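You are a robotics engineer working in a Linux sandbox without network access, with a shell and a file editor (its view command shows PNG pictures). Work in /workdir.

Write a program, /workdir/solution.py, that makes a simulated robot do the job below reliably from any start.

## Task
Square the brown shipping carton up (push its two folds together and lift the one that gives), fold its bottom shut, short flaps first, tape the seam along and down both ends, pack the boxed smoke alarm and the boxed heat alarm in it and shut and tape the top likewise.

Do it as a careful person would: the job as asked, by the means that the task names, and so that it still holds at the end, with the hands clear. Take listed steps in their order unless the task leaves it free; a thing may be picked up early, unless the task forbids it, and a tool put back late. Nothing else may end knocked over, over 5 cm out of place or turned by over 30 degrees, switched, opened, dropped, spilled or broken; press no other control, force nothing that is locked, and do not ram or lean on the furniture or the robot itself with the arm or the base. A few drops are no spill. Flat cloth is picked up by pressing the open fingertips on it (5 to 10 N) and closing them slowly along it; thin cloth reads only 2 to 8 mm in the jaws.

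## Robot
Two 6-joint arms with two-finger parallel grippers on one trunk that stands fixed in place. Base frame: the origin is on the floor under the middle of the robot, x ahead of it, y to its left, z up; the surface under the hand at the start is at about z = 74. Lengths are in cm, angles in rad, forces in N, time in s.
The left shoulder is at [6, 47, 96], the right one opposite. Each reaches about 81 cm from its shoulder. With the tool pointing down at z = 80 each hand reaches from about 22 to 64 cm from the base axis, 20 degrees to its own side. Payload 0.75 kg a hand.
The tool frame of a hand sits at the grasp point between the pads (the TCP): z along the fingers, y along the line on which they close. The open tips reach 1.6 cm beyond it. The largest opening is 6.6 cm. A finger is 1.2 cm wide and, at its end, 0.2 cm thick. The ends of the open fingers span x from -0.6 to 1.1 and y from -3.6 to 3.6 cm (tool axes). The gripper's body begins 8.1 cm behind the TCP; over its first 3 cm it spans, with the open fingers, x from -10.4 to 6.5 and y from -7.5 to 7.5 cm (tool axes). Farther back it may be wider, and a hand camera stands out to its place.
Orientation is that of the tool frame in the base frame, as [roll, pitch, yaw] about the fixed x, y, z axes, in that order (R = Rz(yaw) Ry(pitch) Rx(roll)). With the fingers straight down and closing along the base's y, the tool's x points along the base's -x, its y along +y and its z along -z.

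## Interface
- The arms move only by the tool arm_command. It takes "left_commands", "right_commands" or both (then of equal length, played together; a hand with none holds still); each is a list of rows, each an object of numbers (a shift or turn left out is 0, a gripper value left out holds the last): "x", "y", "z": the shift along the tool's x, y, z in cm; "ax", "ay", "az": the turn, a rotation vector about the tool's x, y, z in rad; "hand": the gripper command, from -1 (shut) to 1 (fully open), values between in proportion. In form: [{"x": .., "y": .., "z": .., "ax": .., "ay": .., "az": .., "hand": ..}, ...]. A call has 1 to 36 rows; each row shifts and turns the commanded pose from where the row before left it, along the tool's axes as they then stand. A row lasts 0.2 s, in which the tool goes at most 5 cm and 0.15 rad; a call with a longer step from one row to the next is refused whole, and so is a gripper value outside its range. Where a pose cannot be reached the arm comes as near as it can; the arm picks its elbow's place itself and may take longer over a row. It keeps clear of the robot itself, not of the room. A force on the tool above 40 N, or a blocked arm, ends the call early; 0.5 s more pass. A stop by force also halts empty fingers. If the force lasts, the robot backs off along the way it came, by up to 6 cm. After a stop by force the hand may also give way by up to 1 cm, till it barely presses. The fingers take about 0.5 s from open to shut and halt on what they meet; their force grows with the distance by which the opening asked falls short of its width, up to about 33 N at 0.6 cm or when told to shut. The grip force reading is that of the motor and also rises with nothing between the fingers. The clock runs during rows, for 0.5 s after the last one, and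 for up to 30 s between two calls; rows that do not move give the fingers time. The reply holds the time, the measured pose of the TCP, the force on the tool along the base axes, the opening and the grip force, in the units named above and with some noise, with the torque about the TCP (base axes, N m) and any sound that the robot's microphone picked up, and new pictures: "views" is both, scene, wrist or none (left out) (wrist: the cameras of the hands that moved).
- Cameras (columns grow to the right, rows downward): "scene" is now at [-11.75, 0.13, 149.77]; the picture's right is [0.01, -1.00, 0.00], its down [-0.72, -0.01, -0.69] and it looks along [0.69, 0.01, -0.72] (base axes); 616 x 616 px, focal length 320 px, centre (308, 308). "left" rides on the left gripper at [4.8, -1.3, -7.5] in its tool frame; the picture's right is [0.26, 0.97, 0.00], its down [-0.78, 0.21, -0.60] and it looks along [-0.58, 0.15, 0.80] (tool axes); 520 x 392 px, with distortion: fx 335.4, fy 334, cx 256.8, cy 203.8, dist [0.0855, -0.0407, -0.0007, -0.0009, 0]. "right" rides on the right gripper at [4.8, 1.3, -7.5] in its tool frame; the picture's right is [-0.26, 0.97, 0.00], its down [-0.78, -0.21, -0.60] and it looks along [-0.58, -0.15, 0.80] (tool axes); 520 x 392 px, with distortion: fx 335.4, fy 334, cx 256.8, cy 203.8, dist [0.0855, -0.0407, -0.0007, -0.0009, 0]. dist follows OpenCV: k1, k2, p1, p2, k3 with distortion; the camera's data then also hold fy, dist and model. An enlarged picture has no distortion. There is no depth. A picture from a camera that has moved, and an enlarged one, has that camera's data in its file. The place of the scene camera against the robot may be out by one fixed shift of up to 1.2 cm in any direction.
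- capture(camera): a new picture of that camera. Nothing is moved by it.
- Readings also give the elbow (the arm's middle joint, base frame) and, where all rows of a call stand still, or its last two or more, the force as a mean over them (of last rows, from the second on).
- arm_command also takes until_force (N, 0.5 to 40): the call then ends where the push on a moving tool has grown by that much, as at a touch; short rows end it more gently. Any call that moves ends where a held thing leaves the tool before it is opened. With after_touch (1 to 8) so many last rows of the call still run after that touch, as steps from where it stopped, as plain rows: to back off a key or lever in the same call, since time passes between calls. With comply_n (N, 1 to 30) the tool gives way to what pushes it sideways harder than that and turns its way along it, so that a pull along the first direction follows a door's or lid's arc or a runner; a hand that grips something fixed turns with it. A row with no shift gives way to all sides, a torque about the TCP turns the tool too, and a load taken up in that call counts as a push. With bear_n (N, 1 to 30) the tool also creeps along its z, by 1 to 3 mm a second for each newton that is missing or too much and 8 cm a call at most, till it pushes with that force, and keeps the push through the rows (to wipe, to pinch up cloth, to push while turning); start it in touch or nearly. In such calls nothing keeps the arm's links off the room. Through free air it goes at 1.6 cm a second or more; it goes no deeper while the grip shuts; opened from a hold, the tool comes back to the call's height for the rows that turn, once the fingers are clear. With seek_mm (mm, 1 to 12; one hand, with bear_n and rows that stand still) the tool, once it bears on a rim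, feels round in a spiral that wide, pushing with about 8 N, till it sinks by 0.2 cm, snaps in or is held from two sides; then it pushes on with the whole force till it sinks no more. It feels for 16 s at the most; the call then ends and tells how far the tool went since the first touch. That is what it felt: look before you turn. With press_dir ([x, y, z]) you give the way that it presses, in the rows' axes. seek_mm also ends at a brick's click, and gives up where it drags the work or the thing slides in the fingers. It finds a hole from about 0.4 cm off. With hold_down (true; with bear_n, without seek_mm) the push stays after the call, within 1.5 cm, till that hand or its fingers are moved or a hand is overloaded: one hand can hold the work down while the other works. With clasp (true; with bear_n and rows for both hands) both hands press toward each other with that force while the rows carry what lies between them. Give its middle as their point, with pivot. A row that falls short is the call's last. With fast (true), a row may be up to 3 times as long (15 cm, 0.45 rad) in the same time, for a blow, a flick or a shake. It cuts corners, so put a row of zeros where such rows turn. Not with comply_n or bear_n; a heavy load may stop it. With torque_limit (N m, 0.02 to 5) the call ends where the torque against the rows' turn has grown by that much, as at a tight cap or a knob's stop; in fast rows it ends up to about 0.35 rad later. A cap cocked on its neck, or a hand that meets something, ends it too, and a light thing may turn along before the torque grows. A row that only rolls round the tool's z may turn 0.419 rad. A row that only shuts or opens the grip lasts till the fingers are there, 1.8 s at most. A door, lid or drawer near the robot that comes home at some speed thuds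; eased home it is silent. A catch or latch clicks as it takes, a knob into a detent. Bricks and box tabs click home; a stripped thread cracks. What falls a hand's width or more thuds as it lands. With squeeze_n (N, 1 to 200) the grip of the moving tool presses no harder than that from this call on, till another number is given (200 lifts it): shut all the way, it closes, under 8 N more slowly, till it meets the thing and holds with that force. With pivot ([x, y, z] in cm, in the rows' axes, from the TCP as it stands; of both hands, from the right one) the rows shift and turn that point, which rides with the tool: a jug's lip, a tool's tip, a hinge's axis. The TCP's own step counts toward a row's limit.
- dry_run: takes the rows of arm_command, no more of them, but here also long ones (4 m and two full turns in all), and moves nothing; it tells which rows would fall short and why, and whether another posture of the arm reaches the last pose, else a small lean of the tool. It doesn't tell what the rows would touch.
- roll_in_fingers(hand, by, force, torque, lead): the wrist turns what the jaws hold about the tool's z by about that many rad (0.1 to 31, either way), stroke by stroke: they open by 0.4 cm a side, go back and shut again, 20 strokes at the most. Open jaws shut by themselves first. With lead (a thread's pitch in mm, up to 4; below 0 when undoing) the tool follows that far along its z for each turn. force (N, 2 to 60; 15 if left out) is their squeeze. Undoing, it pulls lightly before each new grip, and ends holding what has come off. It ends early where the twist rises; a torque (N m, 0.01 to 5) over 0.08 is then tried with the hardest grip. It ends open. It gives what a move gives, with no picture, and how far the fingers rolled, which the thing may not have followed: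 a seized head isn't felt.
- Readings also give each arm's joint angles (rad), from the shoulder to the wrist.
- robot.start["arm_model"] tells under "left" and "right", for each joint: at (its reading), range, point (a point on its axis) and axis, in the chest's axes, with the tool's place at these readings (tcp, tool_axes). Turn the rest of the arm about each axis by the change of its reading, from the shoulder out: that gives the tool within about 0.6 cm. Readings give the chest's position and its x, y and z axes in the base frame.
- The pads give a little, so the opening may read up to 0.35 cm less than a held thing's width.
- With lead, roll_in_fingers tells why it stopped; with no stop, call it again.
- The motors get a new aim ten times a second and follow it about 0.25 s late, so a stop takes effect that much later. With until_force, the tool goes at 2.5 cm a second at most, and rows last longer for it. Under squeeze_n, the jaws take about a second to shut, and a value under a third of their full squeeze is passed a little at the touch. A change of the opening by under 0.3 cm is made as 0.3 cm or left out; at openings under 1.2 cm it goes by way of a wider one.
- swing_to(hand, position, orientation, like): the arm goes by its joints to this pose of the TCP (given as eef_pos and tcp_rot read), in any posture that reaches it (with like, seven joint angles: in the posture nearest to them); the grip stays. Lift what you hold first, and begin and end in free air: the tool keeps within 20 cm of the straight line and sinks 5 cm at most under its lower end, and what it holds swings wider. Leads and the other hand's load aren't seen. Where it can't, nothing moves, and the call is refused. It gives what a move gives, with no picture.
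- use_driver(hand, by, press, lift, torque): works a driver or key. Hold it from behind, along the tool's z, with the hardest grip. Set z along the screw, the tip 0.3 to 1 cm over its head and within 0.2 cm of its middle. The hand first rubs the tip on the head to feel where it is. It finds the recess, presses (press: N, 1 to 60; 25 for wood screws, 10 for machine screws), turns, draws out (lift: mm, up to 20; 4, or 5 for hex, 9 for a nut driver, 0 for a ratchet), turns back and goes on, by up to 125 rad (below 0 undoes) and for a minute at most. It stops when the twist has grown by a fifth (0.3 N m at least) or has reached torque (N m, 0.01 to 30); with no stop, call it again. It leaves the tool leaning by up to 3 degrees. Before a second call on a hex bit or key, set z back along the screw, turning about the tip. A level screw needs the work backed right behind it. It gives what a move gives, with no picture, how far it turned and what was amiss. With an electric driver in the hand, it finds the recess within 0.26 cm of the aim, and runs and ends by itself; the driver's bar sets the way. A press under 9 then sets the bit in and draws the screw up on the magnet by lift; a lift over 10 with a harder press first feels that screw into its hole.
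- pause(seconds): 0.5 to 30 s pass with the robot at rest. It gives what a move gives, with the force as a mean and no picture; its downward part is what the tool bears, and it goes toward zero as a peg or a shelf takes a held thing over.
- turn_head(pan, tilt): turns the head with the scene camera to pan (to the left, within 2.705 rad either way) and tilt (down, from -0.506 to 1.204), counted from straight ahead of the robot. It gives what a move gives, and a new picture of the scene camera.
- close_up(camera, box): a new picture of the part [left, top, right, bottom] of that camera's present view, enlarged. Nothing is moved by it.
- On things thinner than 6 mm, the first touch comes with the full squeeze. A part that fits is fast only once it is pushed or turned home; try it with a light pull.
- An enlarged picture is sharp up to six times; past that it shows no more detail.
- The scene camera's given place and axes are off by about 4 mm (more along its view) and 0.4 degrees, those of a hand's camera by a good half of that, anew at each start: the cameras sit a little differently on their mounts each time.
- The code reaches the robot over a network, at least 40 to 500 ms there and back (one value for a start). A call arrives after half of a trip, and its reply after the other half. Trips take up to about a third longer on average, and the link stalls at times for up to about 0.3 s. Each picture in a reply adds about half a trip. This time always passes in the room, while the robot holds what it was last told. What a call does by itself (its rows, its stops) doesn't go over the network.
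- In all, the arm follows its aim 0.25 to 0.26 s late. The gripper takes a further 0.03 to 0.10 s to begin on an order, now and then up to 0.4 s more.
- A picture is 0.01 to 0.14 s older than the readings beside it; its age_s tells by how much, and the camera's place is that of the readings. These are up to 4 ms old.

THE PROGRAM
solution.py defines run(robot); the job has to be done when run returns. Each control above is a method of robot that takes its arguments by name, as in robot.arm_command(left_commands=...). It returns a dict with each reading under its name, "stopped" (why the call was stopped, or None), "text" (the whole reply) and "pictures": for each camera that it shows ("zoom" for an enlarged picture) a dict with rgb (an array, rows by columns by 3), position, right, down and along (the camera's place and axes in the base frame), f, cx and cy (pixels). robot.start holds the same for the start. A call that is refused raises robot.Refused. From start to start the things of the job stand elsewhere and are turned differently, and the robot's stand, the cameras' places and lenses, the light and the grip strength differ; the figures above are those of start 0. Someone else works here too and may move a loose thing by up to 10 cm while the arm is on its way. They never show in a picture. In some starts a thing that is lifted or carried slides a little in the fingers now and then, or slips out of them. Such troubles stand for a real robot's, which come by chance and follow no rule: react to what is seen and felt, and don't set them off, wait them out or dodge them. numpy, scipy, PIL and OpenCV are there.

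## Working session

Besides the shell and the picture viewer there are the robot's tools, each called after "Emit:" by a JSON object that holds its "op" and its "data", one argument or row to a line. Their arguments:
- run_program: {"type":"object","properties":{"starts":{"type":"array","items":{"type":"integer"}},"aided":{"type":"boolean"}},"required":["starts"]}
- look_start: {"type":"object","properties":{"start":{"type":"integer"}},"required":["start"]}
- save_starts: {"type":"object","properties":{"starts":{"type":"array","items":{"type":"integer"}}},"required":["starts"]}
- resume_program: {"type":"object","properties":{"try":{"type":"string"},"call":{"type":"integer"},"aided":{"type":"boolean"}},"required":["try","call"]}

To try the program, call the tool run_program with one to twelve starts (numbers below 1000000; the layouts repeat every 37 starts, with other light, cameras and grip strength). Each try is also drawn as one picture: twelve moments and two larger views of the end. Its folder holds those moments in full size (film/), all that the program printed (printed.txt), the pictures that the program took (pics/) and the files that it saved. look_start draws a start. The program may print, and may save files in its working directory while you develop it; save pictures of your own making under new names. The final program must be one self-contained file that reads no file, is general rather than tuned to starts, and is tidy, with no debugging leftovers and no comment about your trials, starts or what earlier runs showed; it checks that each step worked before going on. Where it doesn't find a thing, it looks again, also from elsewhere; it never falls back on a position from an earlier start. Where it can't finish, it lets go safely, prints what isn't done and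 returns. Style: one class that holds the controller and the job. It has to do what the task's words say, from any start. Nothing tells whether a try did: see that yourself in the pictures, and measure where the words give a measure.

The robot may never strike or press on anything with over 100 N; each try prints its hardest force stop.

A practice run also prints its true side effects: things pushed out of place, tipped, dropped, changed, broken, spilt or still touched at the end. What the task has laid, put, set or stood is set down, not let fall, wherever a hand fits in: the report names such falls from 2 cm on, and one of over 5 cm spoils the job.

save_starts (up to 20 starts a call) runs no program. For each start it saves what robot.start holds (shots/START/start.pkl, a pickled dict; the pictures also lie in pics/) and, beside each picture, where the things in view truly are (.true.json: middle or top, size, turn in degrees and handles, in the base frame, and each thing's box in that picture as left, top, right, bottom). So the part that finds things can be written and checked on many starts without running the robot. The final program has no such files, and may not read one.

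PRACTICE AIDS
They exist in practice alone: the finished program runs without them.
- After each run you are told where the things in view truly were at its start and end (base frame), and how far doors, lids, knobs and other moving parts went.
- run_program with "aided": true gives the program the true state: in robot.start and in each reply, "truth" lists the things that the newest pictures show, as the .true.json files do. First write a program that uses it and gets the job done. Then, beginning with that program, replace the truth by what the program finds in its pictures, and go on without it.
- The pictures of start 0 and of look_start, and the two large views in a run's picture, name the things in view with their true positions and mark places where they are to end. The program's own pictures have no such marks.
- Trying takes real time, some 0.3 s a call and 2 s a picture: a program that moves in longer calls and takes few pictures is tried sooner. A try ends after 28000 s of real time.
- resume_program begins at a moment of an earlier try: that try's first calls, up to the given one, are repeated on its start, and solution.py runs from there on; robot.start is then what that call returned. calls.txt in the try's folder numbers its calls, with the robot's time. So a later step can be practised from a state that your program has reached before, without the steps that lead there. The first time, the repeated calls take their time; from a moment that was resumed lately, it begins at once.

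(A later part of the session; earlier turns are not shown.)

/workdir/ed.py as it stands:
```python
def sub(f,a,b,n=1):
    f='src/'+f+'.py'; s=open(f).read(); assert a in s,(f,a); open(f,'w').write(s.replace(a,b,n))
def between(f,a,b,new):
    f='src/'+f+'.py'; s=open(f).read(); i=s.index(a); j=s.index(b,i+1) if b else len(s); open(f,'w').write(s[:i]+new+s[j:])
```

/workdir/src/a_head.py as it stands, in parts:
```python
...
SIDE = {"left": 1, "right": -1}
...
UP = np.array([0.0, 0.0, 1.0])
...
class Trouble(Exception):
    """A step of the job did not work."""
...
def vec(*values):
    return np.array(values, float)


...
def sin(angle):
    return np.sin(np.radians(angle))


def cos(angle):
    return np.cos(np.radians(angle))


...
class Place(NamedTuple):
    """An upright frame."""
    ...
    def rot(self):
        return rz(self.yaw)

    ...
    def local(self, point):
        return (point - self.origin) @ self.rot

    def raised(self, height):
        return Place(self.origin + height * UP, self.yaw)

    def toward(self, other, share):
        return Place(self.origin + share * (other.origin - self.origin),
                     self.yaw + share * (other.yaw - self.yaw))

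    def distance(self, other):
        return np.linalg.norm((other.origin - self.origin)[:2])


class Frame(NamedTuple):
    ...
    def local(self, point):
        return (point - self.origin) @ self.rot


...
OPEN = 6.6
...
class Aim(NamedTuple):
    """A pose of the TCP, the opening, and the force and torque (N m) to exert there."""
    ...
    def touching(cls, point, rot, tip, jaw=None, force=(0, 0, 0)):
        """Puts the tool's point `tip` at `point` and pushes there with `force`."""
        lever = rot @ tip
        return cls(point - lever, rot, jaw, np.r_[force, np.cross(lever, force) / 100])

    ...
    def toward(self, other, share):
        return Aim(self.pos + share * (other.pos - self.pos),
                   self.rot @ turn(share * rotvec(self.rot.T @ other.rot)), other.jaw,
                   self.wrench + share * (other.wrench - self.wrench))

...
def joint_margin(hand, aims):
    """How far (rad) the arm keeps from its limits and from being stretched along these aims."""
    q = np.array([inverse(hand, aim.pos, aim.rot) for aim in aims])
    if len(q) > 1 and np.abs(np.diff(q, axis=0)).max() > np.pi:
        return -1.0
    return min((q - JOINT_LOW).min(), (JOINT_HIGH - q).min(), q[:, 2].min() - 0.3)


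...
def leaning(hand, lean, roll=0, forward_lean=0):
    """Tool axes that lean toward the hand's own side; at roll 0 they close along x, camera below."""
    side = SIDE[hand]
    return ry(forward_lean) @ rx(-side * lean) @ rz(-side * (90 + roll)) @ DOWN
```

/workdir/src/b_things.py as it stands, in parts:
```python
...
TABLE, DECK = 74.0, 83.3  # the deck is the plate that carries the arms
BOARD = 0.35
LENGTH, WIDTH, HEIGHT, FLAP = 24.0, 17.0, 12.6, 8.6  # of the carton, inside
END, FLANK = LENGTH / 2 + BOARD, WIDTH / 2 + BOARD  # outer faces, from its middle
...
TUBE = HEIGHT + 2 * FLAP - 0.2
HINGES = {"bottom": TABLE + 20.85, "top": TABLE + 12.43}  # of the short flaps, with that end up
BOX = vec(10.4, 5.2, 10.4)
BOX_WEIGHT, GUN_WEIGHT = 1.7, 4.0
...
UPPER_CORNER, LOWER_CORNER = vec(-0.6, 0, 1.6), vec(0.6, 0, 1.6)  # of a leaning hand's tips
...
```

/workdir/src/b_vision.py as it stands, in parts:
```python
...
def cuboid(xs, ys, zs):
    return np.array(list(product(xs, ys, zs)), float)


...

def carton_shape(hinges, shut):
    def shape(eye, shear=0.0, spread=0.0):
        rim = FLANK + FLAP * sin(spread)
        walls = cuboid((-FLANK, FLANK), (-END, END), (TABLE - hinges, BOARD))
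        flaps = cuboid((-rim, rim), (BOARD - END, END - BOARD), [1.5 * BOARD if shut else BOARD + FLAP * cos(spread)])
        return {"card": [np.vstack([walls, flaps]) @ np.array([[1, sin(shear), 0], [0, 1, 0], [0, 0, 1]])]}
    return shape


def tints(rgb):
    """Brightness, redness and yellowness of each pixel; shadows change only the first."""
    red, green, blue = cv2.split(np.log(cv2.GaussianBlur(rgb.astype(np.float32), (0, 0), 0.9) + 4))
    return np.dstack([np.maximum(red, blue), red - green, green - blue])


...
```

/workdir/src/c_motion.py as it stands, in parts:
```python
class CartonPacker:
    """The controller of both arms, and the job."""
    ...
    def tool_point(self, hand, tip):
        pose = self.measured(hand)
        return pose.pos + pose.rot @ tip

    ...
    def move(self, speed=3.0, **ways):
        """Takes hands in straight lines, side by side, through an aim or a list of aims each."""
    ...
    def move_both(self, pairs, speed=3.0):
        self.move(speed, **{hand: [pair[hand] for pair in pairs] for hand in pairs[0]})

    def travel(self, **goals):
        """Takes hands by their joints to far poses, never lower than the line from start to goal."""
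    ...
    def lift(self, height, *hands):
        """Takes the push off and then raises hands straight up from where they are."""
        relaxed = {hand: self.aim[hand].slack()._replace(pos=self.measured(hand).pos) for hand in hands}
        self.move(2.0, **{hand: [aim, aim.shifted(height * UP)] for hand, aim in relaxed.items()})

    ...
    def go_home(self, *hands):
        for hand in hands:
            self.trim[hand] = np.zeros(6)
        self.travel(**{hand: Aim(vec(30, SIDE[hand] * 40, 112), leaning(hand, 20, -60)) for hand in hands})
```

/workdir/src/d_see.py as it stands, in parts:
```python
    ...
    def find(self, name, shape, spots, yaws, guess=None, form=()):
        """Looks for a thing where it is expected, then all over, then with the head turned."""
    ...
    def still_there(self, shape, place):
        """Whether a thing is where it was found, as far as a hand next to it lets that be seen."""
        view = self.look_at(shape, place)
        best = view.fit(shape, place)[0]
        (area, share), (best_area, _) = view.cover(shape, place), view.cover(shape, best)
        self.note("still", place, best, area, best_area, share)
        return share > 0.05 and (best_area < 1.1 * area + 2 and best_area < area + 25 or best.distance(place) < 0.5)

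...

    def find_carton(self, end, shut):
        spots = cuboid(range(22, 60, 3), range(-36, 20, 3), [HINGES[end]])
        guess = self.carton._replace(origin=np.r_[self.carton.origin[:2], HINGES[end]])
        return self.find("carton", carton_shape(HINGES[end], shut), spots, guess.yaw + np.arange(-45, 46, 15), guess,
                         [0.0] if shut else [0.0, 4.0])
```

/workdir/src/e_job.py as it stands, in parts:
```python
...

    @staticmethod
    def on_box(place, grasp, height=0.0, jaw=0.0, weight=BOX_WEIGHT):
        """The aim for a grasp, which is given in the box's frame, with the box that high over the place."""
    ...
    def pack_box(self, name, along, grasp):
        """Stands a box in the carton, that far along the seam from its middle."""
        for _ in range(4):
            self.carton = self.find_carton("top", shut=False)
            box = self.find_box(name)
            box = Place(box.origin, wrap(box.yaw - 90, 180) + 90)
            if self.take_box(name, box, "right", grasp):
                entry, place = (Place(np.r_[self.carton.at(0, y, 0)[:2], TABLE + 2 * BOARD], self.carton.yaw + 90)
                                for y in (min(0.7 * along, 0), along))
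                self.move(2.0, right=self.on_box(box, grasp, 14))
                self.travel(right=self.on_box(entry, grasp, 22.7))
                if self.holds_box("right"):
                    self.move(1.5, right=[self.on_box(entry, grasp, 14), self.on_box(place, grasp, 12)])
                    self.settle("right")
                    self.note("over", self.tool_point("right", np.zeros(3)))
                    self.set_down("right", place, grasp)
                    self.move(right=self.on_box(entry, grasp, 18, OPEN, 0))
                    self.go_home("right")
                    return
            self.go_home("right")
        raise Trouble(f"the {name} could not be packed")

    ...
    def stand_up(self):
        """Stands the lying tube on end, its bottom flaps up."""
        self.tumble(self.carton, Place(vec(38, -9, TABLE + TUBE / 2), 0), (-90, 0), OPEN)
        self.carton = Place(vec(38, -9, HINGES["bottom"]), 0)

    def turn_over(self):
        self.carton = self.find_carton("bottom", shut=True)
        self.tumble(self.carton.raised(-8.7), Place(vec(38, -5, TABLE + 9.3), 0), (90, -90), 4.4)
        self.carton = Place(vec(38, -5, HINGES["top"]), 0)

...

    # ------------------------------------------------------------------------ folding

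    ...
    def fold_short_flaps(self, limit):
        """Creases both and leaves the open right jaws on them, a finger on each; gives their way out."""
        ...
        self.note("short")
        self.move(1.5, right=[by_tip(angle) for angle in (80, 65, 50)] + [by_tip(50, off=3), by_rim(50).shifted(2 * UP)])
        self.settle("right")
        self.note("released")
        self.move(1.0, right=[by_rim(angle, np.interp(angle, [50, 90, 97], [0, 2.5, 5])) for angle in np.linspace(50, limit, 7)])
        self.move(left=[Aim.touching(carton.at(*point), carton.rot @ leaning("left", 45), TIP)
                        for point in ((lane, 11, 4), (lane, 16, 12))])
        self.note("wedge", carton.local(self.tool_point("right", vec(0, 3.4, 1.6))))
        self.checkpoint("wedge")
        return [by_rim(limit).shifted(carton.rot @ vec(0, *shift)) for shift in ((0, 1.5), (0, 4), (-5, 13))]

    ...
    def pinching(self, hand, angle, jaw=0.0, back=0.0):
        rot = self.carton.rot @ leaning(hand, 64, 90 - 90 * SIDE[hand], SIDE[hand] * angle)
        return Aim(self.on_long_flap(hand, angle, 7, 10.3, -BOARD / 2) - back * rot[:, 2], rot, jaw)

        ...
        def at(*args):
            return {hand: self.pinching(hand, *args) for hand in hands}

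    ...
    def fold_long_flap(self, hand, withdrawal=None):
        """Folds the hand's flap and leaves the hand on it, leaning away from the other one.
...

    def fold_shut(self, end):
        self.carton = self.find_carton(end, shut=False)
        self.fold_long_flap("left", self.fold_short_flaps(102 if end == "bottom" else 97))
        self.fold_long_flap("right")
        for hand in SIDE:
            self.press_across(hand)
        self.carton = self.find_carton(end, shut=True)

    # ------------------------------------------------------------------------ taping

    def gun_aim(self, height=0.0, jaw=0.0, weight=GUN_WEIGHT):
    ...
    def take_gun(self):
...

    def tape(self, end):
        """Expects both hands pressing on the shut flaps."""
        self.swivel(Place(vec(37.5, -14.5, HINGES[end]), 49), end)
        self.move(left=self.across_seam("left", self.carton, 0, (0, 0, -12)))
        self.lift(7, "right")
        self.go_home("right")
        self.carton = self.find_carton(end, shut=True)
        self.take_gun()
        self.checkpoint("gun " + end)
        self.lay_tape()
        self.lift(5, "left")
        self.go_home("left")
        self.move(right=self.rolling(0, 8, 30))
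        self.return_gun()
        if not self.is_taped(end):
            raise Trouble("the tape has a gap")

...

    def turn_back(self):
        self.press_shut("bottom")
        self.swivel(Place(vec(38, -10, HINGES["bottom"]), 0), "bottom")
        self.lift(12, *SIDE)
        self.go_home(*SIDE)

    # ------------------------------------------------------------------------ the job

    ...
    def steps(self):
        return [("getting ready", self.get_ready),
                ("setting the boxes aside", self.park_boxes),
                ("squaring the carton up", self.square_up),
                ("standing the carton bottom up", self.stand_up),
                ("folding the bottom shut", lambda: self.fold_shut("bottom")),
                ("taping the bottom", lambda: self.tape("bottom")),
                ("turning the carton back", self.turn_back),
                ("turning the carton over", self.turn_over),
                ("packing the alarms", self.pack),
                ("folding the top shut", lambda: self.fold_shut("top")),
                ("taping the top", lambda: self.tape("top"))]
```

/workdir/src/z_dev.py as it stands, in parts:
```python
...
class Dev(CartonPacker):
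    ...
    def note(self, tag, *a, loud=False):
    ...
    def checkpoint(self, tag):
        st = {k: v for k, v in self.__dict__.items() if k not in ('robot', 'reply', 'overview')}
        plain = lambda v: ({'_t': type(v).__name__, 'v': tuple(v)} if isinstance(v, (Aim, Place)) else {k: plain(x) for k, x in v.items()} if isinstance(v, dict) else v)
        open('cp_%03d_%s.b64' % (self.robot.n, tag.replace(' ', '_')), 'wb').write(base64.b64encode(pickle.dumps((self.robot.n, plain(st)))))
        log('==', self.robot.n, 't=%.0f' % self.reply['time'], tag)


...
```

```bash
cd /workdir; cat > /tmp/p.py <<'EOF'
from ed import *
between('e_job','    @staticmethod\n    def across_seam','    # ------------------------------------------------------------------------ folding','''    def slide(self, goal, end, flaps):
        """Takes the carton lightly by its end walls, and slides and turns it on the table."""
        def clasp(place, gap=0.0, push=0.0):
            return {hand: Aim.touching(place.at(0, side * (END + gap), -2.5), place.rot @ leaning(hand, 36),
                                       UPPER_CORNER, OPEN, place.rot @ vec(0, -side * push, 0))
                    for hand, side in SIDE.items()}

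        for _ in range(5):
            self.carton = start = self.find_carton(end, flaps)
            if start.distance(goal) < 1.7 and abs(start.yaw - goal.yaw) < 4:
                return
            self.travel(**clasp(start.raised(14), 3))
            self.move(2.0, **clasp(start, 2))
            if self.still_there(carton_shape(HINGES[end], flaps), start):
                way = [start.toward(goal, share) for share in np.linspace(0, 1, 2 + int(abs(goal.yaw - start.yaw) / 5))]
                self.move_both([clasp(start)] + [clasp(place, 0, 8) for place in way] + [clasp(goal), clasp(goal, 2)], 1.2)
                self.carton = goal
            self.move(**clasp(self.carton.raised(14), 3))
            self.go_home(*SIDE)
        raise Trouble("the carton could not be turned on the table")

''')
between('e_job','    def fold_shut','    # ------------------------------------------------------------------------ taping','''    def fold_shut(self, end):
        """Leaves the long flaps ajar, as they spring back, with the short ones under them."""
        self.carton = self.find_carton(end, UPRIGHT)
        self.fold_long_flap("left", self.fold_short_flaps(102 if end == "bottom" else 97))
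        self.fold_long_flap("right")
        self.lift(12, *SIDE)
        self.go_home(*SIDE)
        self.note("folded")

''')
between('e_job','    def tape(self, end)','        self.take_gun()','''    def hold_shut(self):
        """Presses both long flaps down with the open left fingertips, near the end of the seam."""
        def aim(height, push=0.0):
            return Aim.touching(self.carton.at(0, 7.5, 0.6 + height), self.carton.rot @ leaning("left", 35),
                                LOWER_CORNER, OPEN, -push * UP)

        self.travel(left=aim(12))
        self.move(1.2, left=[aim(5), aim(2.5, 5), aim(0, 9), aim(0, 12)])
        self.note("held shut", self.carton.local(self.tool_point("left", LOWER_CORNER)))

    def tape(self, end):
        self.slide(Place(vec(37.5, -14.5, HINGES[end]), 49), end, AJAR)
        self.hold_shut()
        self.carton = self.find_carton(end, SHUT)
''')
between('e_job','    def turn_back','    # ------------------------------------------------------------------------ the job','')
sub('e_job','''("turning the carton back", self.turn_back),''','''("turning the carton back", lambda: self.slide(Place(vec(38, -7, HINGES["bottom"]), 0), "bottom", SHUT)),''')
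import re
s=open('src/e_job.py').read().replace('shut=False','UPRIGHT').replace('shut=True','SHUT'); open('src/e_job.py','w').write(s)
between('b_vision','def carton_shape','def tints','''def carton_shape(hinges, flaps):
    """The standing carton, its long flaps at about that angle."""
    def shape(eye, shear=0.0, bend=0.0):
        angle = min(flaps + bend, SHUT)
        rim = FLANK - FLAP * sin(angle)
        points = np.vstack([cuboid((-FLANK, FLANK), (-END, END), (TABLE - hinges, 1.2 * BOARD)),
                            cuboid((-rim, rim), (BOARD - END, END - BOARD), [BOARD + FLAP * cos(angle)])])
        return {"card": [points @ np.array([[1, sin(shear), 0], [0, 1, 0], [0, 0, 1]])]}
    return shape


''')
between('d_see','    def find_carton',None,'''    def find_carton(self, end, flaps):
        spots = cuboid(range(22, 60, 3), range(-36, 20, 3), [HINGES[end]])
        guess = self.carton._replace(origin=np.r_[self.carton.origin[:2], HINGES[end]])
        return self.find("carton", carton_shape(HINGES[end], flaps), spots, guess.yaw + np.arange(-45, 46, 15),
                         guess, [0.0, 0.0] if flaps == UPRIGHT else [0.0])
''')
sub('b_things','BOX = vec','UPRIGHT, AJAR, SHUT = -4, 52, 90  # angles of the long flaps\nBOX = vec')
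sub('e_job','Place(vec(38, -9, TABLE + TUBE / 2), 0)','Place(vec(38, -7, TABLE + TUBE / 2), 0)')
sub('e_job','Place(vec(38, -9, HINGES["bottom"]), 0)','Place(vec(38, -7, HINGES["bottom"]), 0)')
sub('e_job','''        self.checkpoint("wedge")
''','')
EOF
python3 /tmp/p.py; cat > k4.py <<'EOF'
import glob
exec(''.join(open(f).read() for f in sorted(glob.glob('src/[a-e]_*.py'))))
np.set_printoptions(precision=2,suppress=True,linewidth=170)
J=CartonPacker.__new__(CartonPacker)
for end in HINGES:
    for hand,side in SIDE.items():
        for lean in (30,36,45):
            ms=[]
            for p in (Place(vec(37.5,-14.5,HINGES[end]),49),Place(vec(39,-16,HINGES[end]),53),Place(vec(36,-17,HINGES[end]),45),Place(vec(38,-5,HINGES[end]),0)):
                ms.append(joint_margin(hand,[Aim.touching(p.at(0,side*(END+g),-2.5+h),p.rot@leaning(hand,lean),UPPER_CORNER) for g,h in((0,0),(2,0),(3,14))]))
            print(end,hand,lean,np.array(ms))
        J.carton=Place(vec(38,-5,HINGES[end]),0)
        print(' pinch',[round(joint_margin(hand,[J.pinching(hand,a,0,b) for b in (0,7)]),2) for a in (-35,-28,-11,0,35,60)])
EOF
python3 k4.py
```

```text
bottom left 30 [0.72 0.63 0.69 0.77]
bottom left 36 [0.61 0.67 0.6  0.7 ]
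bottom left 45 [0.48 0.57 0.45 0.65]
 pinch [-1.0, np.float64(0.28), np.float64(0.45), np.float64(0.59), np.float64(0.94), np.float64(0.74)]
bottom right 30 [-0.1  -0.1   0.17  0.8 ]
bottom right 36 [-0.1  -0.12  0.13  0.77]
bottom right 45 [-0.11 -0.15  0.07  0.77]
 pinch [np.float64(0.58), np.float64(0.65), np.float64(0.8), np.float64(0.9), np.float64(0.71), np.float64(0.69)]
top left 30 [0.52 0.53 0.52 0.57]
top left 36 [0.43 0.52 0.41 0.53]
top left 45 [0.36 0.45 0.33 0.54]
 pinch [np.float64(0.22), -1.0, np.float64(0.43), np.float64(0.6), np.float64(0.77), np.float64(0.57)]
top right 30 [0.32 0.15 0.44 0.59]
top right 36 [ 0.26 -0.02  0.38  0.59]
top right 45 [ 0.17 -0.1   0.29  0.66]
 pinch [np.float64(0.46), np.float64(0.53), np.float64(0.68), np.float64(0.76), np.float64(0.76), np.float64(0.64)]
```

```bash
cd /workdir && ls && wc -l src/*.py
```

```text
build.py
cart.py
col.py
col2.py
dopt.py
e1.py
e10.py
e11.py
e12.py
e13.py
e14.py
e15.py
e16.py
e17.py
e18.py
e19.py
e2.py
e20.py
e21.py
e22.py
e23.py
e24.py
e3.py
e4.py
e5.py
e6.py
e7.py
e8.py
e9.py
e9b.py
ed.py
fake.py
fitk.py
geo.py
grid.py
hv.py
k1.py
k2.py
k3.py
k4.py
lib.py
m.png
m2.png
maps.py
mk.sh
mont.py
pics
runs
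shots
solution.py
src
start0
t1.py
t2.py
t3.py
t4.py
t5.py
tab.py
tips.pkl
v10.py
v11.py
v12.py
v2.py
v3.py
v4.py
v5.py
v6.py
v7.py
v8.py
v9.py
vt.py
x1.py
x2.py
x3.py
x4.py
x5.py
  212 src/a_head.py
   29 src/b_things.py
  175 src/b_vision.py
  186 src/c_motion.py
  132 src/d_see.py
  588 src/e_job.py
  121 src/z_dev.py
 1443 total
```

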